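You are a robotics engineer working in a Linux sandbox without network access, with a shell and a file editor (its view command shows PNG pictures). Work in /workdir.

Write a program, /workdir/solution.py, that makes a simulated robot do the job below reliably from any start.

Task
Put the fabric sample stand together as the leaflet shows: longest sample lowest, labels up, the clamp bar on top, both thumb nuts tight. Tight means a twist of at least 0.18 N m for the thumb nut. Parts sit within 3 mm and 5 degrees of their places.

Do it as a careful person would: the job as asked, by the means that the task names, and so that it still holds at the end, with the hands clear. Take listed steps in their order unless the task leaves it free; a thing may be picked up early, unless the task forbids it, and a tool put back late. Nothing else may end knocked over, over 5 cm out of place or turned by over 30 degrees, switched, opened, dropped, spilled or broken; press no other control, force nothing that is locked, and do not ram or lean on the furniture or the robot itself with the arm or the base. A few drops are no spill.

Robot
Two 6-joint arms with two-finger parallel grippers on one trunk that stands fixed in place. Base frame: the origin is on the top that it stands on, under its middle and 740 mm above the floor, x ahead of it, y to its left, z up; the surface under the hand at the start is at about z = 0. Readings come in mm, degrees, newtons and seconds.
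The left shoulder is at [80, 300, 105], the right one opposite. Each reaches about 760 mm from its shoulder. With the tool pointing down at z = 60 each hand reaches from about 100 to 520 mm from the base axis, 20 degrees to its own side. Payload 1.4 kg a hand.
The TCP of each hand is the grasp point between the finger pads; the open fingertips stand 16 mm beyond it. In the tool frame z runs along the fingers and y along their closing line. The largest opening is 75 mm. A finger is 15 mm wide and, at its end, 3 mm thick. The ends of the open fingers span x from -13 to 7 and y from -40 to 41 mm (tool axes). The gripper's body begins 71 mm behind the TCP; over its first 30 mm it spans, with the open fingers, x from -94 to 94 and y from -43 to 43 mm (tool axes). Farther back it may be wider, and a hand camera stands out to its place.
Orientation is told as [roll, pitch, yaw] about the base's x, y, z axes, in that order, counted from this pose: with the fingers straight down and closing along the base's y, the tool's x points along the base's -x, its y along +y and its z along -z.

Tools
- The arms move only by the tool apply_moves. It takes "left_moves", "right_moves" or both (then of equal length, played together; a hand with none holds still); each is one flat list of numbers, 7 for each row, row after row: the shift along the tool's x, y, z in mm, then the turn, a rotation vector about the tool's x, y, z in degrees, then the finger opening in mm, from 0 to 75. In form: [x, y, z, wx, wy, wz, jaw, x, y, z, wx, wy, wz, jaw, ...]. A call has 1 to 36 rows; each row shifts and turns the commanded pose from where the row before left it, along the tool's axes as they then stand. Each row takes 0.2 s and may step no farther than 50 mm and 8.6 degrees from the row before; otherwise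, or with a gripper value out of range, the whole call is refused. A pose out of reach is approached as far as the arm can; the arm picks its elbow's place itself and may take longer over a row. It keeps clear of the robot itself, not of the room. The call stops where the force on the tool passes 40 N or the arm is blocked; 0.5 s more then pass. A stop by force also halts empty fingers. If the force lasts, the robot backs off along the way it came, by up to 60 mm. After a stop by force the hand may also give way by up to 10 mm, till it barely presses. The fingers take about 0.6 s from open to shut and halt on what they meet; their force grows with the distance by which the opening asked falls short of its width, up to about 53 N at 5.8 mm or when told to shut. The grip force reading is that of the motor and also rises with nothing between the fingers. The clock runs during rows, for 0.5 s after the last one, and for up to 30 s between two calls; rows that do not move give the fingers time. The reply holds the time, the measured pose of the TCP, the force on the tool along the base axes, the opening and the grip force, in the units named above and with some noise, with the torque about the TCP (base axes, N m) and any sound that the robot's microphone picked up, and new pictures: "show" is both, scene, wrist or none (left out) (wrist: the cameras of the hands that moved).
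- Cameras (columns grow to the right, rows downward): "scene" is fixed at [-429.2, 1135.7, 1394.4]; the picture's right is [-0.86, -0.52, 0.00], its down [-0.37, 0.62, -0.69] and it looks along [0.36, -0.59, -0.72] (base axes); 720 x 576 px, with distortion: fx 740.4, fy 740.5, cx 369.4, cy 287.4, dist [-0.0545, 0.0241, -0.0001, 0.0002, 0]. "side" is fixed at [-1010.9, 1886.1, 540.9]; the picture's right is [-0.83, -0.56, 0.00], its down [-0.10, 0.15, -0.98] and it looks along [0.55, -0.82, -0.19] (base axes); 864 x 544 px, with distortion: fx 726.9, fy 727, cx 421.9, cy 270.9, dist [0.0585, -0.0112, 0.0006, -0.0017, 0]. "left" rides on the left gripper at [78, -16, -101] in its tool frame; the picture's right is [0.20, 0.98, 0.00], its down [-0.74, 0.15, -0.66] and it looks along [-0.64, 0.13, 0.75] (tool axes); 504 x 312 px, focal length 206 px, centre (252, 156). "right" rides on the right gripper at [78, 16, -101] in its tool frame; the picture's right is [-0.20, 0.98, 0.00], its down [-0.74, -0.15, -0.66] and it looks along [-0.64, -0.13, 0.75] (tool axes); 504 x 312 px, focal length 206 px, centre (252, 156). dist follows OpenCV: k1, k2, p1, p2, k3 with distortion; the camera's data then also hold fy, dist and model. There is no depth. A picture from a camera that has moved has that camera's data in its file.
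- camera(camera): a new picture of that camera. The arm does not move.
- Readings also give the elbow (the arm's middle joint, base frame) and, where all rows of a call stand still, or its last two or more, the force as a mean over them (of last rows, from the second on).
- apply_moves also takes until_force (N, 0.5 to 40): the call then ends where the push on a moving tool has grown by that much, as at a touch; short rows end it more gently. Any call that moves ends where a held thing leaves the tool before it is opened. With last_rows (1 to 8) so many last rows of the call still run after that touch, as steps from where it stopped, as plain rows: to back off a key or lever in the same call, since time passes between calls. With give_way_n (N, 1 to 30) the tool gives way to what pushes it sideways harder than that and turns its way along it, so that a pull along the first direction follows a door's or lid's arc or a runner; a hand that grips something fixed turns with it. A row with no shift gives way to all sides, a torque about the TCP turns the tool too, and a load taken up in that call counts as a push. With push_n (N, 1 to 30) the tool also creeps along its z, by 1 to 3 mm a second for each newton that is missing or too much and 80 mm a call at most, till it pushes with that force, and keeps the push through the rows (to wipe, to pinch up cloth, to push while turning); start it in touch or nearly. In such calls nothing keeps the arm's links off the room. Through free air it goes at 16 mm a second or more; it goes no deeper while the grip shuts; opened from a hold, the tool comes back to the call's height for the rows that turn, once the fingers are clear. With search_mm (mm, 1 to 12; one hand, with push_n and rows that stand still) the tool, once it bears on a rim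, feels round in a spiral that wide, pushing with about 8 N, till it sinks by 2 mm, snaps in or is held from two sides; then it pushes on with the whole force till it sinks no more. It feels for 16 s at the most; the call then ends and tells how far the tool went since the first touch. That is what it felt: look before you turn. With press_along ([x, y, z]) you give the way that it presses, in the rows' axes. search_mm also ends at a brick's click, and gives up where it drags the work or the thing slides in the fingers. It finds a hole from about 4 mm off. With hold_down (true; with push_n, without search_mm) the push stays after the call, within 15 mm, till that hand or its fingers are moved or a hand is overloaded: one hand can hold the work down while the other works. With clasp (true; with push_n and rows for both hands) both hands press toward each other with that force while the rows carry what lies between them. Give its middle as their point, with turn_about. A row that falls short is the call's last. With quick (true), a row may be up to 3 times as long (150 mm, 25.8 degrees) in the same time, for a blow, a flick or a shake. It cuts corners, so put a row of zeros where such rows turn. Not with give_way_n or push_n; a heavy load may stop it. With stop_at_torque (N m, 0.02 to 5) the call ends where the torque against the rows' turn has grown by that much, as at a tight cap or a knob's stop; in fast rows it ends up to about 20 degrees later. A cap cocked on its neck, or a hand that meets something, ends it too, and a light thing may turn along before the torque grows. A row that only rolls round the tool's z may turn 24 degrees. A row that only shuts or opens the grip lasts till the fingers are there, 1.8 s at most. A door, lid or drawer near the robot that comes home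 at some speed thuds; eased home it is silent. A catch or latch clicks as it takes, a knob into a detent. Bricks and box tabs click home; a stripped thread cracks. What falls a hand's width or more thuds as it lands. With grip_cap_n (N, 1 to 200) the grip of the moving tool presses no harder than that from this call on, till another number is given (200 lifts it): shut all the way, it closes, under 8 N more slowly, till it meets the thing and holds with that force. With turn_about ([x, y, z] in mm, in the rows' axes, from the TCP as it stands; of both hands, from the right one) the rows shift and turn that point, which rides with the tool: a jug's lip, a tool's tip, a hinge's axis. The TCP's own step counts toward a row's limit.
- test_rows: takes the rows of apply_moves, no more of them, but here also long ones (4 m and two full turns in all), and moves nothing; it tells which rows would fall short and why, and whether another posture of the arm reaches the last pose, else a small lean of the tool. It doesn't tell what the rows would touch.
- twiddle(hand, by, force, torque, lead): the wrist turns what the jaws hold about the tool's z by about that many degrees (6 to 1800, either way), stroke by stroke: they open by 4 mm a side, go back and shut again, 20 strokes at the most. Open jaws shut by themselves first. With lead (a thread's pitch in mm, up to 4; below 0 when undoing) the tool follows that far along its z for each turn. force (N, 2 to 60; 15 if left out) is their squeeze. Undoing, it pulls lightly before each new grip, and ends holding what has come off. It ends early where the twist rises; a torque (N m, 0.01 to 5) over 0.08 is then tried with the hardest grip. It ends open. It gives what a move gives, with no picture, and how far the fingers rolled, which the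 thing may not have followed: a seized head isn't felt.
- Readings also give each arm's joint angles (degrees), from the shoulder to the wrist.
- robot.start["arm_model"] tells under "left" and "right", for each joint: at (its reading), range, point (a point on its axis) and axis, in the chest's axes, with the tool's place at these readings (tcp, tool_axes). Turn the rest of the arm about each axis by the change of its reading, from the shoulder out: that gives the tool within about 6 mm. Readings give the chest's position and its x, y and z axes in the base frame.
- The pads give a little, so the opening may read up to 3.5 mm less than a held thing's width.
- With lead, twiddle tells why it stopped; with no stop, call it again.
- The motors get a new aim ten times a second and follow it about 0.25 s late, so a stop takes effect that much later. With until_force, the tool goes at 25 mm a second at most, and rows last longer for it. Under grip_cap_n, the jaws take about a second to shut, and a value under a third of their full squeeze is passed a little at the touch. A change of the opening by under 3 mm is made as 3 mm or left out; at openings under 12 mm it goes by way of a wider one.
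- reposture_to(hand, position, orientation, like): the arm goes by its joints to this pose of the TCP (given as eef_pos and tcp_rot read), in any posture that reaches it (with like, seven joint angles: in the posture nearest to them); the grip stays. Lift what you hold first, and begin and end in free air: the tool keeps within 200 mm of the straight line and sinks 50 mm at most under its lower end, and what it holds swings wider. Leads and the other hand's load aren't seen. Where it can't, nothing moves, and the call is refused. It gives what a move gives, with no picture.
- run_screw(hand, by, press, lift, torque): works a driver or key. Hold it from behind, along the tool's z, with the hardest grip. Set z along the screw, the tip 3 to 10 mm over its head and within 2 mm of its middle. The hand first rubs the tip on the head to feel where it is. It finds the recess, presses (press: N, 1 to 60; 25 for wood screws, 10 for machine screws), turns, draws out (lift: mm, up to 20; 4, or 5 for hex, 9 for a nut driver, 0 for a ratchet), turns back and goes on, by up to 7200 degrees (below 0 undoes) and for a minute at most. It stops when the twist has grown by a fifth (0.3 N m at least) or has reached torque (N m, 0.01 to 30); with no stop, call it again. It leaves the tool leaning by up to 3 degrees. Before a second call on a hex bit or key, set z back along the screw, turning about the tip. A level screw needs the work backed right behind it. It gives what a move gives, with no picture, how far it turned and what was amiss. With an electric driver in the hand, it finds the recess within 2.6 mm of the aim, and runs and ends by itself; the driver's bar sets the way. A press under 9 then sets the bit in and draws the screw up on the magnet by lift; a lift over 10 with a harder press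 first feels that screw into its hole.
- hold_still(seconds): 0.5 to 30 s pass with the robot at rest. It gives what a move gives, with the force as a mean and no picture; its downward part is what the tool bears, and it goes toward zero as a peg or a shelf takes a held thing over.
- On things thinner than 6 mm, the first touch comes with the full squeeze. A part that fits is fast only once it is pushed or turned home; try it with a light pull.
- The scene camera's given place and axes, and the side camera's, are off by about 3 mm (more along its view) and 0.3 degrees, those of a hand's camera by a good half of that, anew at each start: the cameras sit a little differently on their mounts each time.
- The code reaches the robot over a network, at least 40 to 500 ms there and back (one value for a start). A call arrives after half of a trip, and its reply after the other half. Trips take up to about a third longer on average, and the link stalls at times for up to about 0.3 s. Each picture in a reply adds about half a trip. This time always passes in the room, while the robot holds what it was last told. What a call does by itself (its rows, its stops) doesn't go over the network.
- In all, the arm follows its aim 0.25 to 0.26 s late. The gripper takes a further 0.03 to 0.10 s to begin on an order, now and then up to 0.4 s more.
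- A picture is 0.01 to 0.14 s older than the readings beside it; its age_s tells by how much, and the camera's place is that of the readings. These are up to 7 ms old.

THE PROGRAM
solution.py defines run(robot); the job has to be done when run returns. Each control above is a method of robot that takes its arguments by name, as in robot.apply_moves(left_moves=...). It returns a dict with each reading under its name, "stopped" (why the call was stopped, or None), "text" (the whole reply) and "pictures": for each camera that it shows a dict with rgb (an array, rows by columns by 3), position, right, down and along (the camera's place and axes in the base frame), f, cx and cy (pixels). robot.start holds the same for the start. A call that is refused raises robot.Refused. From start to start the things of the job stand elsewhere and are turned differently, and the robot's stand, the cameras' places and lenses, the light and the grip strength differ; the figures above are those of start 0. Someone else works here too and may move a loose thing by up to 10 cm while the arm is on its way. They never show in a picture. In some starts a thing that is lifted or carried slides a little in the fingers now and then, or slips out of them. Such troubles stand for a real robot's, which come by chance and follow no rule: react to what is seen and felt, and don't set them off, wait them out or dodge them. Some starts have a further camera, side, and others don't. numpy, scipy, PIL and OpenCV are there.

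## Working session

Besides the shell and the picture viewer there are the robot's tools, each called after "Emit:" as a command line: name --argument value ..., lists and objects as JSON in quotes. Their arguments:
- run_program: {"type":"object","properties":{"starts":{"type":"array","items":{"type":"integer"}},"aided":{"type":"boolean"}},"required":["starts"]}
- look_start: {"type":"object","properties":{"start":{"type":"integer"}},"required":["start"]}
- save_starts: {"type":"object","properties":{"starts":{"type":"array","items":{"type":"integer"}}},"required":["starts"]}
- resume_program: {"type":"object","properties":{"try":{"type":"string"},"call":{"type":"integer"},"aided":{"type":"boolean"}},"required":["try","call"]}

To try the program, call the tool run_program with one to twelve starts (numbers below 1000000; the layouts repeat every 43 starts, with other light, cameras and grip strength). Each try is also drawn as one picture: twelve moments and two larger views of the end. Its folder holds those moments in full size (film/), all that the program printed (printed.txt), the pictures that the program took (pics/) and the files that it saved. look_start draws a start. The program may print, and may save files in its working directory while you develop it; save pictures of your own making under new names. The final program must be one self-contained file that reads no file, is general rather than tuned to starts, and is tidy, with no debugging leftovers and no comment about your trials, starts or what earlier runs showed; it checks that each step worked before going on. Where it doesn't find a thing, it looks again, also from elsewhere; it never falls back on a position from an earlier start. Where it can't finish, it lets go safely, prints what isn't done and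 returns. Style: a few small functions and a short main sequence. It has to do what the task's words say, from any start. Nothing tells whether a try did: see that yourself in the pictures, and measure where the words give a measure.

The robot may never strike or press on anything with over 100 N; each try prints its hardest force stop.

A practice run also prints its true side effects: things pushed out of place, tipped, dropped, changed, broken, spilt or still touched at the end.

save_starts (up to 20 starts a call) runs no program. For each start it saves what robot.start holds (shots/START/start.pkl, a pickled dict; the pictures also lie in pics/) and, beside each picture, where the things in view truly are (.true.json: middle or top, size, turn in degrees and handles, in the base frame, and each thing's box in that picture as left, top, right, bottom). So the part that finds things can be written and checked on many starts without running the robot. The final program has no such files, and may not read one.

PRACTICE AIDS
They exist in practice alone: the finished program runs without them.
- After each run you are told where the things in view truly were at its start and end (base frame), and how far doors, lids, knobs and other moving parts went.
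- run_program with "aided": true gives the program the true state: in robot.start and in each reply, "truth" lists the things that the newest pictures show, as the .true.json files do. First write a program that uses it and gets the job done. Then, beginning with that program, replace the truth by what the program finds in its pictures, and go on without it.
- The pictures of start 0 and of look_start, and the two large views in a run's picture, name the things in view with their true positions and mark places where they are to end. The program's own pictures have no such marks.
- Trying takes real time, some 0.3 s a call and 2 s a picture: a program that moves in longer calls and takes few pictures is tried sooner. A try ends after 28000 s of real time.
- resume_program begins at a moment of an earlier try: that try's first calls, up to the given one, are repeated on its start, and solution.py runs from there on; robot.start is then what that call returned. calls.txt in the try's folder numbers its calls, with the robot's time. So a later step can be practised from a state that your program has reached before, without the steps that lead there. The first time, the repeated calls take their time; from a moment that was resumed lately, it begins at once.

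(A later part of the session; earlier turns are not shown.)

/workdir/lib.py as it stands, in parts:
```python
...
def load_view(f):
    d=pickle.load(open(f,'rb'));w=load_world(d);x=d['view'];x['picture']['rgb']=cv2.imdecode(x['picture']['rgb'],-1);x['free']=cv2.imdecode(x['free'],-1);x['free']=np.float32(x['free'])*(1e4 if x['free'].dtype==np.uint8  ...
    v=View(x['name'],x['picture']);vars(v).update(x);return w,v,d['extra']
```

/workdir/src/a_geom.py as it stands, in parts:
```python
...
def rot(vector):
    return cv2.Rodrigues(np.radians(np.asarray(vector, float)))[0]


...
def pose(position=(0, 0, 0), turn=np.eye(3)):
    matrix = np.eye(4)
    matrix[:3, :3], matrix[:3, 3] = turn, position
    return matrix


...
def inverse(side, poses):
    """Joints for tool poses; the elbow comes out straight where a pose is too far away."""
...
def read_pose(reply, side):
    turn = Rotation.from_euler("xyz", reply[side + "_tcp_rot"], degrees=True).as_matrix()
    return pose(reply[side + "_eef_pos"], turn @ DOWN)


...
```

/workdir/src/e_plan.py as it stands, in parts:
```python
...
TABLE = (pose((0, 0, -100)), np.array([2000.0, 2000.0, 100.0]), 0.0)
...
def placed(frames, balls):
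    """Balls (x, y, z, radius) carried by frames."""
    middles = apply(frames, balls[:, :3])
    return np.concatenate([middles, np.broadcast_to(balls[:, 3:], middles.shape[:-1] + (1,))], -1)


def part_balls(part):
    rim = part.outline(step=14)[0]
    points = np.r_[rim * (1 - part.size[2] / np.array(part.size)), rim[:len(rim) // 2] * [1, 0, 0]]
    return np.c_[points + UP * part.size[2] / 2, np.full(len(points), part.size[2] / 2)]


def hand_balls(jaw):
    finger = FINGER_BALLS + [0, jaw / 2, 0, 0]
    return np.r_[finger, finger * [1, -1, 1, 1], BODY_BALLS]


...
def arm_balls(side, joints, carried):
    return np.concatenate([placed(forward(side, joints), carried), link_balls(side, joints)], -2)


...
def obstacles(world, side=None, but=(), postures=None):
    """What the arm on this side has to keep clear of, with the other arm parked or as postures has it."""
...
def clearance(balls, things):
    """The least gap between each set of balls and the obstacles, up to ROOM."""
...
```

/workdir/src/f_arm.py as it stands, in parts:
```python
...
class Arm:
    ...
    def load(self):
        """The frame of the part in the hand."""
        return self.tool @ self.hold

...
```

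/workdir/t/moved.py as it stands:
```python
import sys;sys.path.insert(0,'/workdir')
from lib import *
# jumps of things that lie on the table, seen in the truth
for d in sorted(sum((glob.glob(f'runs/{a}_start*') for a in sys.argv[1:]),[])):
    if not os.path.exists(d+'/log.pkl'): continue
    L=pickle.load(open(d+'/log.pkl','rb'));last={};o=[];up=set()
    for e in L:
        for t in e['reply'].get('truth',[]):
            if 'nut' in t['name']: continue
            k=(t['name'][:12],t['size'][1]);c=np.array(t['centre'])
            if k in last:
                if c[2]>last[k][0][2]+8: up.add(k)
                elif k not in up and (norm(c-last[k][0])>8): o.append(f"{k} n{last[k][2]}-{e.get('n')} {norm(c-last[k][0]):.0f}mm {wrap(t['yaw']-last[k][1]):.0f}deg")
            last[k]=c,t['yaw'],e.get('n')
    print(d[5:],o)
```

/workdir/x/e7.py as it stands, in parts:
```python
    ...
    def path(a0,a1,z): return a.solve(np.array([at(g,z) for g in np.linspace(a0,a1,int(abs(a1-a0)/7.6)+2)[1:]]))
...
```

Emit:
run_program --starts '[259,264,272,276,284,286,292,295,296,298,262,270]' --aided true

```text
start 259: the program ran to its end; ended at 1098 s after 579 calls; force stops 0; side effects: samples nut is still touched; picture: runs/031_start259/film.png
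truly, at the start (base frame, mm): fabric sample middle [307.0, -271.0, 4.0], turned -85.0 degrees; fabric sample middle [313.0, 112.0, 4.0], turned -84.0 degrees; fabric sample middle [296.0, 357.0, 4.0], turned -126.0 degrees; fabric sample middle [466.0, -163.0, 4.0], turned 105.0 degrees; fabric sample middle [429.0, 213.0, 4.0], turned -80.0 degrees; fabric sample middle [154.0, -409.0, 4.0], turned -164.0 degrees; fabric sample middle [508.0, -434.0, 4.0], turned 69.0 degrees; clamp bar middle [276.0, -180.0, 5.0], turned 106.0 degrees; thumb nut middle [102.0, 182.0, 9.0], turned 171.0 degrees; thumb nut middle [502.0, 55.0, 9.0], turned 63.0 degrees; sample stand foot middle [365.0, -30.0, 49.0], turned -90.0 degrees; sample stand leaflet middle [686.0, -22.0, 133.0], turned -89.0 degrees
truly, at the end (base frame, mm): fabric sample middle [363.0, -29.0, 24.0], turned -89.0 degrees; fabric sample middle [373.0, -29.0, 32.0], turned -89.0 degrees; fabric sample middle [383.0, -28.0, 40.0], turned -89.0 degrees; fabric sample middle [395.0, -29.0, 48.0], turned -89.0 degrees; fabric sample middle [405.0, -28.0, 56.0], turned -89.0 degrees; fabric sample middle [415.0, -28.0, 64.0], turned -89.0 degrees; fabric sample middle [426.0, -28.0, 72.0], turned -89.0 degrees; clamp bar middle [437.0, -29.0, 81.0], turned 90.0 degrees; thumb nut middle [102.0, 179.0, 9.0], turned 170.0 degrees; thumb nut middle [466.0, -28.0, 94.0], turned 20.0 degrees; model armchair middle [255.0, 770.0, 26.0], turned -90.0 degrees; sample stand foot middle [366.0, -29.0, 49.0], turned -90.0 degrees; model tree middle [340.0, 770.0, 32.0], turned -90.0 degrees; model side table middle [340.0, 855.0, 23.0], turned -90.0 degrees; model trunk middle [475.0, 770.0, 16.0], turned -90.0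 degrees
the green sample sticks on the posts
the right arm was stopped
the right arm was stopped
the right arm was stopped
Not finished: the right arm can't get free. Still to be fitted: second thumb nut
the right arm has no free way

start 264: the program ran to its end; ended at 619 s after 304 calls; force stops 0; side effects: none; picture: runs/031_start264/film.png
truly, at the start (base frame, mm): fabric sample middle [361.0, -299.0, 4.0], turned -89.0 degrees; fabric sample middle [383.0, 54.0, 4.0], turned -88.0 degrees; fabric sample middle [513.0, 312.0, 4.0], turned 63.0 degrees; fabric sample middle [393.0, -211.0, 4.0], turned -80.0 degrees; fabric sample middle [351.0, 159.0, 4.0], turned -64.0 degrees; fabric sample middle [274.0, -522.0, 4.0], turned -38.0 degrees; fabric sample middle [268.0, -390.0, 4.0], turned -72.0 degrees; clamp bar middle [198.0, -199.0, 5.0], turned -133.0 degrees; thumb nut middle [185.0, 24.0, 9.0], turned 148.0 degrees; thumb nut middle [190.0, -95.0, 9.0], turned 14.0 degrees; sample stand foot middle [365.0, -80.0, 49.0], turned -90.0 degrees; sample stand leaflet middle [656.0, 4.0, 133.0], turned -87.0 degrees; model trunk middle [475.0, 720.0, 16.0], turned -90.0 degrees
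truly, at the end (base frame, mm): fabric sample middle [301.0, -177.0, 24.0], turned -132.0 degrees; fabric sample middle [308.0, -184.0, 32.0], turned -132.0 degrees; fabric sample middle [315.0, -191.0, 40.0], turned -131.0 degrees; fabric sample middle [324.0, -198.0, 48.0], turned -132.0 degrees; fabric sample middle [331.0, -204.0, 56.0], turned -132.0 degrees; fabric sample middle [339.0, -211.0, 64.0], turned -132.0 degrees; fabric sample middle [347.0, -218.0, 72.0], turned -131.0 degrees; clamp bar middle [198.0, -199.0, 5.0], turned -133.0 degrees; thumb nut middle [185.0, 24.0, 9.0], turned 148.0 degrees; thumb nut middle [167.0, -91.0, 9.0], turned 0.0 degrees; sample stand foot middle [302.0, -179.0, 49.0], turned -131.0 degrees; model trunk middle [475.0, 720.0, 16.0], turned -90.0 degrees; sample stand leaflet middle [519.0, -471.0, 133.0], turned -22.0 degrees
the foot isn't where it was
the foot isn't where it was
the red sample has been moved
the beige sample has been moved
neither arm can get at the clamp bar
neither arm can get at the clamp bar
neither arm can get at the clamp bar
neither arm can get at the clamp bar
neither arm can get at the clamp bar
neither arm can get at the clamp bar
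neither arm can get at the clamp bar
neither arm can get at the clamp bar
neither arm can get at the clamp bar
neither arm can get at the clamp bar
Not finished: the clamp bar can't be fitted. Still to be fitted: clamp bar, first thumb nut, second thumb nut
Traceback (most recent call last):
  File "solution.py", line 1683, in run
    try: main(R)
         ~~~~^^^
  File "solution.py", line 1617, in run
    job.attempt(job.park, job.arm.side)
    ~~~~~~~~~~~^^^^^^^^^^^^^^^^^^^^^^^^
  File "solution.py", line 1634, in g
    if before: before(*a,**k)
               ~~~~~~^^^^^^^^
  File "solution.py", line 1667, in keep
    if time.time()-T0>LIMIT or R.troubles>14: raise RuntimeError('dev limit')
                                              ^^^^^^^^^^^^^^^^^^^^^^^^^^^^^^^
RuntimeError: dev limit

start 272: the program ran to its end; ended at 1428 s after 744 calls; force stops 0; side effects: none; picture: runs/031_start272/film.png
truly, at the start (base frame, mm): fabric sample middle [353.0, -576.0, 4.0], turned 169.0 degrees; fabric sample middle [133.0, -122.0, 4.0], turned 23.0 degrees; fabric sample middle [341.0, 235.0, 4.0], turned -59.0 degrees; fabric sample middle [423.0, -354.0, 4.0], turned -74.0 degrees; fabric sample middle [382.0, -3.0, 4.0], turned 74.0 degrees; fabric sample middle [484.0, -621.0, 4.0], turned -139.0 degrees; fabric sample middle [125.0, -422.0, 4.0], turned -8.0 degrees; clamp bar middle [213.0, -298.0, 5.0], turned 74.0 degrees; thumb nut middle [447.0, 94.0, 9.0], turned 107.0 degrees; thumb nut middle [249.0, 123.0, 9.0], turned -81.0 degrees; model tree middle [340.0, 620.0, 32.0], turned -90.0 degrees; model trunk middle [475.0, 620.0, 16.0], turned -90.0 degrees; model armchair middle [255.0, 620.0, 26.0], turned -90.0 degrees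; sample stand foot middle [365.0, -180.0, 49.0], turned -90.0 degrees
truly, at the end (base frame, mm): fabric sample middle [361.0, -180.0, 24.0], turned -88.0 degrees; fabric sample middle [372.0, -178.0, 32.0], turned -90.0 degrees; fabric sample middle [382.0, -179.0, 40.0], turned -89.0 degrees; fabric sample middle [392.0, -178.0, 48.0], turned -89.0 degrees; fabric sample middle [402.0, -178.0, 56.0], turned -89.0 degrees; fabric sample middle [413.0, -178.0, 64.0], turned -89.0 degrees; fabric sample middle [424.0, -177.0, 72.0], turned -89.0 degrees; clamp bar middle [434.0, -178.0, 81.0], turned 90.0 degrees; thumb nut middle [406.0, -178.0, 94.0], turned 18.0 degrees; thumb nut middle [464.0, -177.0, 94.0], turned -167.0 degrees; model armchair middle [255.0, 620.0, 26.0], turned -90.0 degrees; model tree middle [340.0, 620.0, 32.0], turned -90.0 degrees; model side table middle [340.0, 705.0, 23.0], turned -90.0 degrees; sample stand foot middle [364.0, -179.0, 49.0], turned -89.0 degrees; model trunk middle [475.0, 620.0, 16.0], turned -90.0 degrees; model lamp stand middle [410.0, 775.0, 49.0], turned -90.0 degrees
the teal sample isn't where it was
the teal sample isn't where it was
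the teal sample isn't where it was
the teal sample isn't where it was
The stand is put together and both thumb nuts are tight.

start 276: the program ran to its end; ended at 1346 s after 723 calls; force stops 0; side effects: none; picture: runs/031_start276/film.png
truly, at the start (base frame, mm): fabric sample middle [577.0, -300.0, 4.0], turned -43.0 degrees; fabric sample middle [335.0, 10.0, 4.0], turned -34.0 degrees; fabric sample middle [191.0, 181.0, 4.0], turned 107.0 degrees; fabric sample middle [528.0, -171.0, 4.0], turned -51.0 degrees; fabric sample middle [264.0, 79.0, 4.0], turned -40.0 degrees; fabric sample middle [771.0, -252.0, 4.0], turned 117.0 degrees; fabric sample middle [349.0, -549.0, 4.0], turned -20.0 degrees; clamp bar middle [254.0, -346.0, 5.0], turned -159.0 degrees; thumb nut middle [148.0, -143.0, 9.0], turned 100.0 degrees; thumb nut middle [175.0, -42.0, 9.0], turned -142.0 degrees; sample stand foot middle [385.0, -152.0, 49.0], turned -45.0 degrees; sample stand leaflet middle [561.0, 125.0, 133.0], turned -44.0 degrees
truly, at the end (base frame, mm): fabric sample middle [384.0, -151.0, 24.0], turned -43.0 degrees; fabric sample middle [391.0, -145.0, 32.0], turned -44.0 degrees; fabric sample middle [398.0, -136.0, 40.0], turned -44.0 degrees; fabric sample middle [405.0, -129.0, 48.0], turned -44.0 degrees; fabric sample middle [412.0, -122.0, 56.0], turned -43.0 degrees; fabric sample middle [420.0, -113.0, 64.0], turned -43.0 degrees; fabric sample middle [426.0, -106.0, 72.0], turned -44.0 degrees; clamp bar middle [434.0, -98.0, 81.0], turned -43.0 degrees; thumb nut middle [414.0, -119.0, 94.0], turned 55.0 degrees; thumb nut middle [454.0, -77.0, 94.0], turned 145.0 degrees; sample stand foot middle [385.0, -149.0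, 49.0], turned -44.0 degrees; sample stand leaflet middle [561.0, 125.0, 133.0], turned -44.0 degrees
the green sample has been moved
the right arm was stopped
The stand is put together and both thumb nuts are tight.

start 284: the program ran to its end; ended at 1642 s after 743 calls; force stops 0; side effects: none; picture: runs/031_start284/film.png
truly, at the start (base frame, mm): fabric sample middle [383.0, -424.0, 4.0], turned -93.0 degrees; fabric sample middle [336.0, -79.0, 4.0], turned -95.0 degrees; fabric sample middle [366.0, 240.0, 4.0], turned 160.0 degrees; fabric sample middle [379.0, -326.0, 4.0], turned -104.0 degrees; fabric sample middle [300.0, 68.0, 4.0], turned -104.0 degrees; fabric sample middle [477.0, -534.0, 4.0], turned -73.0 degrees; fabric sample middle [124.0, -472.0, 4.0], turned -94.0 degrees; clamp bar middle [175.0, -312.0, 5.0], turned -50.0 degrees; thumb nut middle [138.0, -138.0, 9.0], turned 5.0 degrees; thumb nut middle [544.0, -88.0, 9.0], turned 156.0 degrees; sample stand foot middle [365.0, -180.0, 49.0], turned -90.0 degrees; sample stand leaflet middle [682.0, -146.0, 133.0], turned -89.0 degrees; model tree middle [340.0, 620.0, 32.0], turned -90.0 degrees; model trunk middle [475.0, 620.0, 16.0], turned -90.0 degrees; model armchair middle [255.0, 620.0, 26.0], turned -90.0 degrees; model side table middle [340.0, 705.0, 23.0], turned -90.0 degrees
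truly, at the end (base frame, mm): fabric sample middle [362.0, -182.0, 24.0], turned -89.0 degrees; fabric sample middle [372.0, -180.0, 32.0], turned -90.0 degrees; fabric sample middle [383.0, -180.0, 40.0], turned -90.0 degrees; fabric sample middle [393.0, -180.0, 48.0], turned -90.0 degrees; fabric sample middle [403.0, -180.0, 56.0], turned -90.0 degrees; fabric sample middle [414.0, -180.0, 64.0], turned -90.0 degrees; fabric sample middle [124.0, -472.0, 4.0], turned -94.0 degrees; clamp bar middle [175.0, -312.0, 5.0], turned -50.0 degrees; thumb nut middle [138.0, -138.0, 9.0], turned 5.0 degrees; thumb nut middle [544.0, -88.0, 9.0], turned 156.0 degrees; model armchair middle [255.0, 620.0, 26.0], turned -90.0 degrees; model tree middle [340.0, 620.0, 32.0], turned -90.0 degrees; model side table middle [340.0, 705.0, 23.0], turned -90.0 degrees; model coffee table middle [255.0, 755.0, 20.0], turned -90.0 degrees; model trunk middle [475.0, 620.0, 16.0], turned -90.0 degrees; sample stand foot middle [365.0, -180.0, 49.0], turned -90.0 degrees
the right arm was stopped
Not finished: the grey sample can't be fitted. Still to be fitted: grey sample, clamp bar, first thumb nut, second thumb nut

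start 286: the program ran to its end; ended at 1316 s after 690 calls; force stops 0; side effects: none; picture: runs/031_start286/film.png
truly, at the start (base frame, mm): fabric sample middle [190.0, -445.0, 4.0], turned 93.0 degrees; fabric sample middle [384.0, -33.0, 4.0], turned -92.0 degrees; fabric sample middle [422.0, 110.0, 4.0], turned -95.0 degrees; fabric sample middle [447.0, -278.0, 4.0], turned -85.0 degrees; fabric sample middle [174.0, 127.0, 4.0], turned 153.0 degrees; fabric sample middle [454.0, -516.0, 4.0], turned -47.0 degrees; fabric sample middle [263.0, -587.0, 4.0], turned 81.0 degrees; clamp bar middle [199.0, -285.0, 5.0], turned -98.0 degrees; thumb nut middle [267.0, 114.0, 9.0], turned -77.0 degrees; thumb nut middle [539.0, -61.0, 9.0], turned -11.0 degrees; sample stand foot middle [365.0, -180.0, 49.0], turned -90.0 degrees; sample stand leaflet middle [679.0, -186.0, 133.0], turned -92.0 degrees; model tree middle [340.0, 620.0, 32.0], turned -90.0 degrees; model trunk middle [475.0, 620.0, 16.0], turned -90.0 degrees; model armchair middle [255.0, 620.0, 26.0], turned -90.0 degrees
truly, at the end (base frame, mm): fabric sample middle [362.0, -178.0, 24.0], turned -90.0 degrees; fabric sample middle [371.0, -179.0, 32.0], turned -90.0 degrees; fabric sample middle [382.0, -179.0, 40.0], turned -89.0 degrees; fabric sample middle [392.0, -179.0, 48.0], turned -89.0 degrees; fabric sample middle [403.0, -178.0, 56.0], turned -89.0 degrees; fabric sample middle [413.0, -179.0, 64.0], turned -90.0 degrees; fabric sample middle [424.0, -179.0, 72.0], turned -90.0 degrees; clamp bar middle [435.0, -178.0, 81.0], turned -90.0 degrees; thumb nut middle [464.0, -178.0, 94.0], turned -167.0 degrees; thumb nut middle [406.0, -179.0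, 94.0], turned -73.0 degrees; model armchair middle [255.0, 620.0, 26.0], turned -90.0 degrees; model tree middle [340.0, 620.0, 32.0], turned -90.0 degrees; model trunk middle [475.0, 620.0, 16.0], turned -90.0 degrees; sample stand foot middle [364.0, -179.0, 49.0], turned -90.0 degrees; model sideboard middle [475.0, 750.0, 35.0], turned -90.0 degrees
the teal sample isn't where it was
the clamp bar doesn't show in the hand as it should
The stand is put together and both thumb nuts are tight.

start 292: the program ran to its end; ended at 646 s after 284 calls; force stops 0; side effects: none; picture: runs/031_start292/film.png
truly, at the start (base frame, mm): fabric sample middle [543.0, -311.0, 4.0], turned -45.0 degrees; fabric sample middle [214.0, -127.0, 4.0], turned 138.0 degrees; fabric sample middle [141.0, 204.0, 4.0], turned 143.0 degrees; fabric sample middle [513.0, -209.0, 4.0], turned -50.0 degrees; fabric sample middle [221.0, 53.0, 4.0], turned -73.0 degrees; fabric sample middle [805.0, -216.0, 4.0], turned 179.0 degrees; fabric sample middle [296.0, -477.0, 4.0], turned 45.0 degrees; clamp bar middle [661.0, -429.0, 5.0], turned 172.0 degrees; thumb nut middle [95.0, -51.0, 9.0], turned 113.0 degrees; thumb nut middle [329.0, 16.0, 9.0], turned 79.0 degrees; sample stand leaflet middle [586.0, 71.0, 133.0], turned -42.0 degrees; sample stand foot middle [385.0, -152.0, 49.0], turned -45.0 degrees
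truly, at the end (base frame, mm): fabric sample middle [383.0, -155.0, 24.0], turned -45.0 degrees; fabric sample middle [391.0, -147.0, 32.0], turned -44.0 degrees; fabric sample middle [398.0, -140.0, 40.0], turned -45.0 degrees; fabric sample middle [406.0, -132.0, 48.0], turned -45.0 degrees; fabric sample middle [413.0, -125.0, 56.0], turned -45.0 degrees; fabric sample middle [760.0, -247.0, 4.0], turned 158.0 degrees; fabric sample middle [296.0, -477.0, 4.0], turned 45.0 degrees; clamp bar middle [661.0, -429.0, 5.0], turned 172.0 degrees; thumb nut middle [95.0, -51.0, 9.0], turned 113.0 degrees; thumb nut middle [329.0, 16.0, 9.0], turned 79.0 degrees; sample stand foot middle [385.0, -152.0, 49.0], turned -45.0 degrees; model trunk middle [-103.0, 491.0, 16.0], turned -45.0 degrees
the navy sample sticks on the posts
the fingers didn't close on the green sample as they should
the beige sample has been moved
the beige sample has been moved
neither arm can get at the beige sample
the beige sample isn't where it was
the beige sample isn't where it was
the beige sample isn't where it was
Not finished: the beige sample can't be fitted. Still to be fitted: beige sample, grey sample, clamp bar, first thumb nut, second thumb nut

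start 295: the program ran to its end; ended at 652 s after 309 calls; force stops 0; side effects: none; picture: runs/031_start295/film.png
truly, at the start (base frame, mm): fabric sample middle [401.0, -203.0, 4.0], turned -92.0 degrees; fabric sample middle [379.0, 137.0, 4.0], turned -96.0 degrees; fabric sample middle [531.0, 399.0, 4.0], turned 97.0 degrees; fabric sample middle [453.0, -109.0, 4.0], turned -92.0 degrees; fabric sample middle [428.0, 233.0, 4.0], turned -79.0 degrees; fabric sample middle [535.0, -357.0, 4.0], turned 104.0 degrees; fabric sample middle [259.0, -340.0, 4.0], turned -28.0 degrees; clamp bar middle [196.0, -199.0, 5.0], turned -133.0 degrees; thumb nut middle [544.0, 92.0, 9.0], turned -90.0 degrees; thumb nut middle [127.0, 241.0, 9.0], turned -11.0 degrees; sample stand foot middle [365.0, 20.0, 49.0], turned -90.0 degrees; sample stand leaflet middle [685.0, 10.0, 133.0], turned -91.0 degrees
truly, at the end (base frame, mm): fabric sample middle [361.0, 20.0, 24.0], turned -90.0 degrees; fabric sample middle [372.0, 19.0, 32.0], turned -90.0 degrees; fabric sample middle [383.0, 20.0, 40.0], turned -90.0 degrees; fabric sample middle [393.0, 20.0, 48.0], turned -89.0 degrees; fabric sample middle [404.0, 20.0, 56.0], turned -90.0 degrees; fabric sample middle [414.0, 20.0, 64.0], turned -90.0 degrees; fabric sample middle [426.0, 20.0, 72.0], turned -89.0 degrees; clamp bar middle [437.0, 20.0, 81.0], turned -89.0 degrees; thumb nut middle [544.0, 92.0, 9.0], turned -90.0 degrees; thumb nut middle [127.0, 241.0, 9.0], turned -11.0 degrees
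the beige sample sticks on the posts
the right arm was stopped
Not finished: the right arm can't get free. Still to be fitted: first thumb nut, second thumb nut

start 296: the program ran to its end; ended at 1411 s after 818 calls; force stops 1, the hardest at 40 N; side effects: none; picture: runs/031_start296/film.png
truly, at the start (base frame, mm): fabric sample middle [324.0, -348.0, 4.0], turned -94.0 degrees; fabric sample middle [342.0, 84.0, 4.0], turned -90.0 degrees; fabric sample middle [218.0, 297.0, 4.0], turned 158.0 degrees; fabric sample middle [434.0, -240.0, 4.0], turned 96.0 degrees; fabric sample middle [413.0, 189.0, 4.0], turned -68.0 degrees; fabric sample middle [339.0, -501.0, 4.0], turned -166.0 degrees; fabric sample middle [148.0, -409.0, 4.0], turned -172.0 degrees; clamp bar middle [197.0, -201.0, 5.0], turned -97.0 degrees; thumb nut middle [521.0, 272.0, 9.0], turned 0.0 degrees; thumb nut middle [555.0, 220.0, 9.0], turned -157.0 degrees; sample stand foot middle [365.0, -80.0, 49.0], turned -90.0 degrees; sample stand leaflet middle [679.0, -80.0, 133.0], turned -90.0 degrees; model trunk middle [475.0, 720.0, 16.0], turned -90.0 degrees
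truly, at the end (base frame, mm): fabric sample middle [361.0, -80.0, 24.0], turned -89.0 degrees; fabric sample middle [371.0, -81.0, 32.0], turned -89.0 degrees; fabric sample middle [382.0, -79.0, 40.0], turned -90.0 degrees; fabric sample middle [392.0, -80.0, 48.0], turned -90.0 degrees; fabric sample middle [404.0, -80.0, 56.0], turned -89.0 degrees; fabric sample middle [414.0, -80.0, 64.0], turned -90.0 degrees; fabric sample middle [425.0, -79.0, 72.0], turned -90.0 degrees; clamp bar middle [435.0, -80.0, 81.0], turned -90.0 degrees; thumb nut middle [406.0, -80.0, 94.0], turned -110.0 degrees; thumb nut middle [464.0, -79.0, 94.0], turned 80.0 degrees; model armchair middle [255.0, 720.0, 26.0], turned -90.0 degrees; model trunk middle [475.0, 720.0, 16.0], turned -90.0 degrees; model coffee table middle [255.0, 855.0, 20.0], turned -90.0 degrees; sample stand foot middle [364.0, -80.0, 49.0], turned -90.0 degrees
the teal sample sticks on the posts
the left arm was stopped
the right arm was stopped
the right arm was stopped
the grey sample has been moved
the first thumb nut isn't where it was
The stand is put together and both thumb nuts are tight.

start 298: the program ran to its end; ended at 1385 s after 719 calls; force stops 0; side effects: none; picture: runs/031_start298/film.png
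truly, at the start (base frame, mm): fabric sample middle [628.0, -226.0, 4.0], turned 136.0 degrees; fabric sample middle [281.0, -5.0, 4.0], turned -42.0 degrees; fabric sample middle [130.0, 158.0, 4.0], turned -22.0 degrees; fabric sample middle [539.0, -135.0, 4.0], turned -27.0 degrees; fabric sample middle [253.0, 80.0, 4.0], turned -46.0 degrees; fabric sample middle [781.0, -271.0, 4.0], turned 36.0 degrees; fabric sample middle [440.0, -470.0, 4.0], turned -131.0 degrees; clamp bar middle [254.0, -250.0, 5.0], turned -51.0 degrees; thumb nut middle [199.0, -172.0, 9.0], turned -51.0 degrees; thumb nut middle [397.0, 139.0, 9.0], turned 58.0 degrees; sample stand foot middle [385.0, -81.0, 49.0], turned -45.0 degrees; sample stand leaflet middle [607.0, 141.0, 133.0], turned -45.0 degrees
truly, at the end (base frame, mm): fabric sample middle [384.0, -83.0, 24.0], turned -44.0 degrees; fabric sample middle [392.0, -75.0, 32.0], turned -45.0 degrees; fabric sample middle [399.0, -68.0, 40.0], turned -45.0 degrees; fabric sample middle [406.0, -61.0, 48.0], turned -45.0 degrees; fabric sample middle [414.0, -53.0, 56.0], turned -45.0 degrees; fabric sample middle [421.0, -46.0, 64.0], turned -45.0 degrees; fabric sample middle [429.0, -39.0, 72.0], turned -45.0 degrees; clamp bar middle [436.0, -31.0, 81.0], turned -45.0 degrees; thumb nut middle [457.0, -10.0, 94.0], turned -93.0 degrees; thumb nut middle [416.0, -51.0, 94.0], turned -21.0 degrees
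the navy sample isn't where it was
the right arm was stopped
the beige sample has been moved
The stand is put together and both thumb nuts are tight.

start 262: the program ran to its end; ended at 1355 s after 693 calls; force stops 0; side effects: none; picture: runs/031_start262/film.png
truly, at the start (base frame, mm): fabric sample middle [292.0, -218.0, 4.0], turned -89.0 degrees; fabric sample middle [136.0, 149.0, 4.0], turned 79.0 degrees; fabric sample middle [258.0, 335.0, 4.0], turned -90.0 degrees; fabric sample middle [388.0, -83.0, 4.0], turned -97.0 degrees; fabric sample middle [329.0, 253.0, 4.0], turned -95.0 degrees; fabric sample middle [325.0, -292.0, 4.0], turned -95.0 degrees; fabric sample middle [331.0, -396.0, 4.0], turned 93.0 degrees; clamp bar middle [95.0, -54.0, 5.0], turned -1.0 degrees; thumb nut middle [330.0, 145.0, 9.0], turned -65.0 degrees; thumb nut middle [384.0, 406.0, 9.0], turned 31.0 degrees; sample stand foot middle [315.0, 20.0, 49.0], turned -90.0 degrees; sample stand leaflet middle [605.0, 20.0, 133.0], turned -91.0 degrees
truly, at the end (base frame, mm): fabric sample middle [312.0, 20.0, 24.0], turned -89.0 degrees; fabric sample middle [323.0, 21.0, 32.0], turned -89.0 degrees; fabric sample middle [334.0, 20.0, 40.0], turned -89.0 degrees; fabric sample middle [344.0, 21.0, 48.0], turned -89.0 degrees; fabric sample middle [355.0, 21.0, 56.0], turned -89.0 degrees; fabric sample middle [365.0, 21.0, 64.0], turned -89.0 degrees; fabric sample middle [375.0, 21.0, 72.0], turned -88.0 degrees; clamp bar middle [387.0, 21.0, 81.0], turned 92.0 degrees; thumb nut middle [358.0, 21.0, 94.0], turned -136.0 degrees; thumb nut middle [416.0, 22.0, 94.0], turned -78.0 degrees; model armchair middle [205.0, 820.0, 26.0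], turned -90.0 degrees; model tree middle [290.0, 820.0, 32.0], turned -90.0 degrees
the right arm was stopped
The stand is put together and both thumb nuts are tight.

start 270: the program ran to its end; ended at 1403 s after 666 calls; force stops 1, the hardest at 40 N; side effects: none; picture: runs/031_start270/film.png
truly, at the start (base frame, mm): fabric sample middle [362.0, -117.0, 4.0], turned -85.0 degrees; fabric sample middle [419.0, 265.0, 4.0], turned -89.0 degrees; fabric sample middle [249.0, 468.0, 4.0], turned -111.0 degrees; fabric sample middle [434.0, -22.0, 4.0], turned -92.0 degrees; fabric sample middle [468.0, 442.0, 4.0], turned 103.0 degrees; fabric sample middle [620.0, -164.0, 4.0], turned -127.0 degrees; fabric sample middle [232.0, -251.0, 4.0], turned 51.0 degrees; clamp bar middle [284.0, -15.0, 5.0], turned 180.0 degrees; thumb nut middle [318.0, 344.0, 9.0], turned 101.0 degrees; thumb nut middle [400.0, 210.0, 9.0], turned 178.0 degrees; sample stand foot middle [365.0, 120.0, 49.0], turned -90.0 degrees; sample stand leaflet middle [670.0, 128.0, 133.0], turned -90.0 degrees
truly, at the end (base frame, mm): fabric sample middle [364.0, 121.0, 24.0], turned -89.0 degrees; fabric sample middle [375.0, 121.0, 32.0], turned -89.0 degrees; fabric sample middle [385.0, 122.0, 40.0], turned -89.0 degrees; fabric sample middle [396.0, 122.0, 48.0], turned -88.0 degrees; fabric sample middle [406.0, 122.0, 56.0], turned -89.0 degrees; fabric sample middle [416.0, 123.0, 64.0], turned -89.0 degrees; fabric sample middle [427.0, 123.0, 72.0], turned -89.0 degrees; clamp bar middle [438.0, 123.0, 81.0], turned -88.0 degrees; thumb nut middle [467.0, 123.0, 94.0], turned 4.0 degrees; thumb nut middle [409.0, 122.0, 94.0], turned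 90.0 degrees; sample stand foot middle [367.0, 122.0, 49.0], turned -89.0 degrees
the right arm was stopped
the fingers didn't close on the clamp bar as they should
The stand is put together and both thumb nuts are tight.
```

View /workdir/runs/031_start264/film.png

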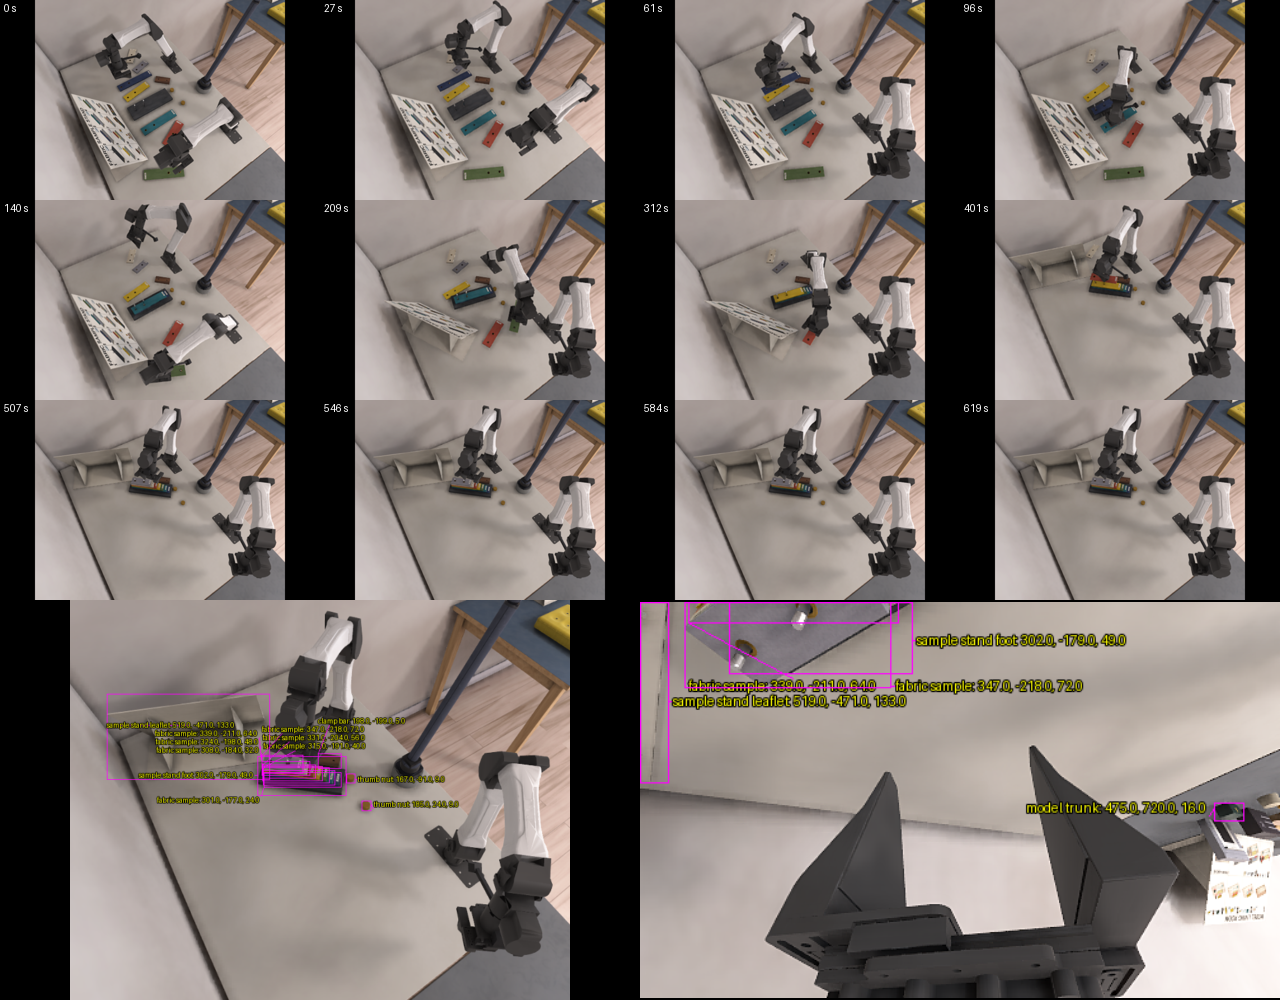

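```bash
cd /workdir; export OMP_NUM_THREADS=1 OPENBLAS_NUM_THREADS=1; python3 t/moved.py 031; grep -v "  tap\|open M" runs/031_start264/dbg.txt | cut -c1-200 | head -48
```

```text
031_start259 []
031_start262 []
031_start264 ["('fabric sampl', 187.0) n71-72 13mm -6deg", "('sample stand', 280.0) n71-72 57mm -13deg", "('sample stand', 193.0) n71-89 62mm 29deg", "('sample stand', 280.0) n156-157 65mm -28deg", "('fabric sampl', 145.0) n178-179 51mm -17deg", "('fabric sampl', 145.0) n211-212 22mm -9deg", "('fabric sampl', 124.0) n224-225 13mm -1deg"]
031_start270 []
031_start272 []
031_start276 ["('fabric sampl', 145.0) n173-174 265mm -4deg"]
031_start284 []
031_start286 ["('fabric sampl', 229.0) n77-78 56mm 0deg"]
031_start292 ["('sample stand', 193.0) n73-74 21mm 1deg", "('fabric sampl', 145.0) n246-247 45mm -18deg"]
031_start295 []
031_start296 []
031_start298 ["('fabric sampl', 166.0) n109-110 86mm 6deg", "('fabric sampl', 145.0) n220-221 276mm 28deg"]
[1]   obs scene dcam 1.0 0.1 foot navy teal gree yell red  grey clam firs seco | lost beig
[6]   obs scene dcam 1.0 0.0 foot navy teal gree yell red  grey clam firs seco | lost beig
[9]   obs left dcam 4.5 2.3 foot teal gree red  firs seco | lost beig
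[10]   obs scene dcam 0.5 0.0 foot navy teal gree yell red  grey clam firs seco | lost beig
[14]   obs right dcam 2.5 2.1 foot navy teal yell grey clam firs | lost beig
[15]   obs scene dcam 0.3 0.0 foot navy teal gree yell red  grey clam firs seco | lost beig
[15] LEAFLET [569.2  -5.8   0.    2.2] foot [367.3 -81.4   0.   -0.1]
[16]   obs scene dcam 0.2 0.0 foot navy teal gree yell red  beig grey clam firs seco | lost 
[16] PLAN t=121 navy sample [ 364.2 -301.2    0.     1.3] ('mount', 'right', 0.5, array([ 37.7,   0. ,   0. , 180. ]), 15, array([-3. ,  0. , 19.8,  0. ]))
[21]   obs right dcam 0.5 0.2 foot navy yell | lost 
[23]   obs right dcam 0.7 0.1 foot navy yell grey | lost 
[24]  over [ 1.  -0.1 15.3  0.2 -0.3 -0.1] [ 363.5 -301.3    0.     1.3] [([361.0, -299.0, 4.0], -89.0, 0)]
[26]   grip 49.0 55.9 tip [ 400.8 -300.4    2.8] F [-0.2, -2.3, 9.7] M [0.2, 0.07, 0.0]
[27]   held d [-0.  -1.2  0.2 -0.1  0.2 -0.3] [44.  1.] holes 2 tip [37.2  1.4  3. ] load [ 363.5 -302.     0.2    1. ] [([361.0, -300.0, 5.0], -89.0, 1)]
[30]   obs right dcam 0.6 0.2 foot teal | lost 
[36]  threaded right navy sample [-0.  -0.1  0.3] q [ 33.7  27.9  72.7  69.   -8.1 -32.1] load [363.9 -82.4  92.2  -0. ] [([363.0, -80.0, 94.0], -90.0, 3)]
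[38]  let go [362.8 -81.1  23.6   0.3] [363.9 -82.2  19.8  -0.1] [([361.0, -80.0, 26.0], -90.0, 2)]
[40] PLAN t=180 teal sample [386.4  52.1   0.    1.9] ('mount', 'right', 0.5, array([ 18.1,   0. ,   0. , 180. ]), 20, array([ 7.5,  0. , 27.8,  0. ]))
[42]   obs right dcam 5.5 0.9 foot navy teal gree yell red  | lost 
[44]   obs right dcam 0.8 0.2 foot navy teal gree yell red  | lost 
[45]  over [-0.2  0.5 11.6 -0.   0.4 -0.4] [385.1  52.3   0.    1.9] [([383.0, 54.0, 4.0], -88.0, 0)]
[47]   grip 48.9 56.1 tip [402.   52.9   3.3] F [0.1, -0.6, 6.6] M [-0.1, 0.17, -0.07]
[48]   held d [-1.  -1.3 -0.8 -0.1  0.2  0.1] [48.  1.] holes 2 tip [17.7  1.3  4.5] load [384.1  51.1  -0.8   1.9] [([383.0, 52.0, 4.0], -88.0, 1)]
[51]   obs right dcam 0.2 0.0 foot navy | lost 
[56]  threaded right teal sample [ 0.1 -0.7 -0.7] q [ 35.5  22.2  82.2  62.5 -11.1 -33.4] load [373.5 -82.   89.7  -0.1] [([372.0, -80.0, 94.0], -90.0, 3)]
[58]  let go [373.3 -80.9  29.4   0.4] [373.4 -81.3  27.8  -0.1] [([372.0, -80.0, 34.0], -89.0, 1)]
[60] PLAN t=233 green sample [515.3 311.5   0.  152.7] ('lay', 'left', 2.9, array([ 6.1,  0. ,  0. , -0. ]), 8, array([140.,  75.,   0.,  80.]))
[64]   obs left dcam 2.3 0.4 gree red  | lost 
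[66]   obs left dcam 1.6 0.2 gree red  | lost 
[67]  over [ 0.7  0.8 18.4  0.2 -0.4  0.2] [513.9 311.6   0.  152.7] [([513.0, 312.0, 4.0], 63.0, 0)]
[69]   grip 48.9 55.9 tip [508.8 315.3  -1.3] F [-1.7, -1.3, 2.9] M [-0.07, -0.06, -0.04]
[70]   held d [-0.3 -0.4 -0.8  0.   0.1 -0.1] [42.   0.9] holes 1 tip [ 6.5 -0.5 -0.3] load [513.7 312.   -0.8 152.6] [([513.0, 312.0, 4.0], 63.0, 0)]
[73]   held d [-2.1  0.8 -6.6  3.1 21.9  2.3] [52.   0.9] holes 2 tip [ 6.2 -0.3  4.3] load [142.4  68.5  38.8  84.2] [([143.0, 67.0, 42.0], -7.0, 21)]
[73]   obs left dcam 1.2 0.2 foot? teal? yell? red  clam | lost 
[75]  let go [138.7  73.7   0.7  79.4] [138.7  73.7   0.7  79.4] [([137.0, 74.0, 4.0], -11.0, 0)]
[77] PLAN t=280 green sample [138.7  73.7   0.   79.4] ('mount', 'right', 0.3, array([ 18.4,   0. ,   0. , 180. ]), 15, array([18. ,  0. , 35.8,  0. ]))
[81]   obs right dcam 1.1 0.2 gree red  firs? | lost 
[83]   obs right dcam 0.9 0.2 gree red  firs | lost 
[84]  over [ 0.8  1.6 17.6  0.2  0.1 -0.2] [137.5  74.1   0.   79.8] [([137.0, 74.0, 4.0], -11.0, 0)]
[86]   grip 48.9 56.4 tip [139.6  93.7   4.5] F [0.4, -0.5, 10.6] M [-0.1, -0.05, -0.09]
[87]   held d [ 0.9 -1.  -0.3  0.2  0.6 -0.2] [44.   0.9] holes 2 tip [17.9  1.2  5.1] load [137.4  75.   -0.3  79.6] [([138.0, 74.0, 4.0], -11.0, 0)]
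[90]   held d [-0.7  0.1 -0.4 -0.  -0.2 -0.2] [45.  1.] holes 2 tip [18.6  1.2  5.4] load [ 382.6 -186.1  112.3   -0.4] [([381.0, -185.0, 116.0], -90.0, 0)]
[90]   obs right dcam 0.0 0.0 foot? teal? | lost 
[92]   REPLACE yellow sample [-6.9 -9.7 -5.9]
[92]   obs right dcam 0.9 0.2 foot? teal? yell red  | lost 
[94]   held d [-0.6 -0.1  0.2 -0.1  0.4 -0. ] [45.  1.] holes 2 tip [19.2  1.2  5.4] load [ 358.  -186.4  114.2   -0.2] [([357.0, -186.0, 118.0], -90.0, 0)]
[94]   obs right dcam 0.1 0.1 foot? teal? grey | lost 
[96]   obs right dcam 0.4 0.1 foot? teal? yell red  | lost 
```

```bash
cd /workdir && export OMP_NUM_THREADS=1 OPENBLAS_NUM_THREADS=1; cat > t/path.py <<'E'
import sys;sys.path.insert(0,'/workdir')
from lib import *
# path.py RUN_startS call [every]: commanded poses of a call
np.set_printoptions(precision=0)
L=pickle.load(open(f'runs/{sys.argv[1]}/log.pkl','rb'));n=int(sys.argv[2]);ev=int(sys.argv[3]) if sys.argv[3:] else 1
e=[e for e in L if e.get('n')==n][0];side='left' if 'left_moves' in e['kw'] else 'right'
T=read_pose([x for x in L if x.get('n',0)<n and side+'_eef_pos' in x['reply']][-1]['reply'],side)
for i,r in enumerate(np.reshape(e['kw'][side+'_moves'],(-1,7))):
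    T=T@pose(r[:3],rot(r[3:6]))
    if i%ev==0: print(i+1,T[:3,3],inverse(side,T),r[6])
T=read_pose(e['reply'],side);print('end',T[:3,3],inverse(side,T),e['reply'][side+'_ft_force'],e['reply'][side+'_width']);print(' '.join(l for l in e['reply']['text'].split('\n') if not l.startswith(('left_','right_','chest','clock')))[:400])
E
python3 t/path.py 031_start264 71; python3 t/path.py 031_start264 72 2; ls runs/031_start264/ck* | head -8
```

```text
1 [507. 318.  29.] [  1.  41.  70.  59.  -3. -29.] 0.0
2 [508. 318.  40.] [  1.  40.  69.  60.  -3. -28.] 0.0
3 [508. 318.  51.] [  1.  39.  68.  61.  -3. -28.] 0.0
4 [508. 318.  63.] [  1.  39.  66.  64.  -3. -28.] 0.0
5 [507. 318.  71.] [  1.  39.  64.  66.  -3. -28.] 0.0
6 [507. 318.  79.] [  1.  39.  63.  67.  -3. -28.] 0.0
7 [507. 318.  79.] [  1.  39.  63.  67.  -3. -28.] 0.0
end [504. 318.  52.] [  1.  41.  64.  66.  -3. -28.] [0.2, -0.2, -1.2] 48.7
left joints allow a turn about the tool's z of: [90.0, -150.0]
1 [492. 277.  58.] [ -5.  38.  68.  65.  -3. -28.] 0.0
3 [455. 203.  66.] [-15.  31.  77.  63.  -4. -28.] 0.0
5 [405. 142.  72.] [-26.  24.  86.  60.  -4. -28.] 0.0
7 [345.  98.  75.] [-36.  17.  95.  58.  -5. -28.] 0.0
9 [280.  71.  74.] [-47.  10. 104.  56.  -5. -27.] 0.0
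11 [216.  60.  70.] [-58.   3. 113.  54.  -5. -27.] 0.0
13 [156.  65.  63.] [-69.  -4. 121.  52.  -6. -27.] 0.0
15 [128.  73.  57.] [-74.  -7. 126.  51.  -6. -27.] 0.0
17 [128.  73.  57.] [-74.  -7. 126.  51.  -6. -27.] 0.0
end [138.  64.  64.] [-74.  -6. 124.  50.  -4. -26.] [1.8, -0.5, 3.4] 48.9
left joints allow a turn about the tool's z of: [90.0, -160.0]
runs/031_start264/ck0016.pkl
runs/031_start264/ck0040.pkl
runs/031_start264/ck0060.pkl
runs/031_start264/ck0077.pkl
runs/031_start264/ck0104.pkl
runs/031_start264/ck0107.pkl
runs/031_start264/ck0127.pkl
runs/031_start264/ck0147.pkl
```

```bash
cd /workdir && export OMP_NUM_THREADS=1 OPENBLAS_NUM_THREADS=1; cat > t/r264.py <<'E'
import sys;sys.path.insert(0,'/workdir')
from lib import *
np.set_printoptions(precision=0)
w,v,x=load_view('runs/031_start264/h0070.pkl');p=w.parts[3];hold=inv(v.tool)@x['expected'];p.where='hand'
carried=np.r_[hand_balls(50),placed(hold,part_balls(p))]
a,b=np.array([1,41,64,66,-3,-28.]),np.array([-74,-7,126,51,-6,-27.])
th=obstacles(w,'left',postures=w.postures)+[TABLE]
B=arm_balls('left',np.linspace(a,b,25),carried);print(clearance(B,th))
for i in (0,8,-1):
    gs=[clearance(B[i],[t]) for t in th];k=np.argmin(gs);j=np.argmin([clearance(B[i][j:j+1],[th[k]]) for j in range(B.shape[1])]);print(gs[k],th[k][0][:3,3],th[k][1:],j,B[i][j])
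E
python3 t/r264.py
```

```text
[30. 16.  5.  6. 21. 30. 30. 30. 30. 30. 30. 30. 30. 30. 28. 26. 25. 23. 22. 20. 19. 18. 17. 16. 15.]
30.0 [0. 0. 0.] (array([0., 0., 0.]), np.float64(73.0)) 0 [527. 338.  43.   2.]
30.0 [0. 0. 0.] (array([0., 0., 0.]), np.float64(73.0)) 0 [442. 160.  62.   2.]
15.424871164146069 [ 60. 300. 170.] (array([0., 0., 0.]), np.float64(45.0)) 100 [ 60. 301. 275.  45.]
```

```bash
cd /workdir && for d in runs/031*; do echo "== $d"; grep -h "STOP" $d/dbg.txt | sed 's/ hand out of reach, approached as far as the arm can//; s/[a-z]* joints allow a turn.*//; s/(the readings are from after the stop)//; s/the force on the tool passed its limit//' | cut -c1-210 | head -7; done
```

```text
== runs/031_start259
[546] STOP None right: row 1 (row 1: the arm would meet the robot's body; short by 10.0 mm and 1.0 degrees) 
[547] STOP None right: row 1 (row 1: the arm would meet the robot's body; short by 20.0 mm and 1.0 degrees) 
[554] STOP None right: row 1 (row 1: the arm would meet the robot's body; short by 10.0 mm and 2.0 degrees) 
[555] STOP None right: row 1 (row 1: the arm would meet the robot's body; short by 17.0 mm and 1.0 degrees) 
[566] STOP None right: row 2 (row 2: the arm would meet the robot's body; short by 6.0 mm and 0.0 degrees) 
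[567] STOP None right: row 1 (row 1: the arm would meet the robot's body; short by 13.0 mm and 0.0 degrees) 
[568] STOP None right: row 1 (row 1: the arm would meet the robot's body; short by 14.0 mm and 1.0 degrees) 
== runs/031_start262
[212] STOP stopped in row 8 (right hand): the held thing left the tool; the commanded pose is now the measured one 
== runs/031_start264
== runs/031_start270
[145] STOP stopped in row 7 (right hand):  at 40 N ; the commanded pose is now the measured one 
== runs/031_start272
== runs/031_start276
[99] STOP None right: row 1 (row 1: the arm would meet the other arm; short by 7.0 mm and 0.0 degrees) 
[100] STOP None right: row 1 (row 1: the arm would meet the other arm; short by 24.0 mm and 2.0 degrees) 
== runs/031_start284
[137] STOP stopped in row 4 (right hand): the held thing left the tool; the commanded pose is now the measured one 
== runs/031_start286
== runs/031_start292
== runs/031_start295
[300] STOP None right: row 1 (row 1: the arm would meet the robot's body; short by 4.0 mm and 0.0 degrees) 
[301] STOP None right: row 1 (row 1: the arm would meet the robot's body; short by 4.0 mm and 0.0 degrees) 
[303] STOP None right: row 1 (row 1: the arm would meet the robot's body; short by 8.0 mm and 1.0 degrees) 
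[304] STOP None right: row 1 (row 1: the arm would meet the robot's body; short by 12.0 mm and 0.0 degrees) 
[305] STOP None right: row 1 (row 1: the arm would meet the robot's body; short by 12.0 mm and 1.0 degrees) 
[306] STOP None right: row 1 (row 1: the arm would meet the robot's body; short by 13.0 mm and 0.0 degrees) 
[307] STOP None right: row 1 (row 1: the arm would meet the robot's body; short by 12.0 mm and 1.0 degrees) 
== runs/031_start296
[131] STOP stopped in row 4 (left hand): the held thing left the tool; the commanded pose is now the measured one 
[271] STOP stopped in row 4 (right hand): the held thing left the tool; the commanded pose is now the measured one 
[313] STOP stopped in row 1 (right hand):  at 40 N ; the commanded pose is now the measured one 
== runs/031_start298
[106] STOP None right: row 5 (row 5: the arm would meet the robot's body; short by 5.0 mm and 0.0 degrees) 
[107] STOP None right: row 1 (row 1: the arm would meet the robot's body; short by 20.0 mm and 2.0 degrees) 
```

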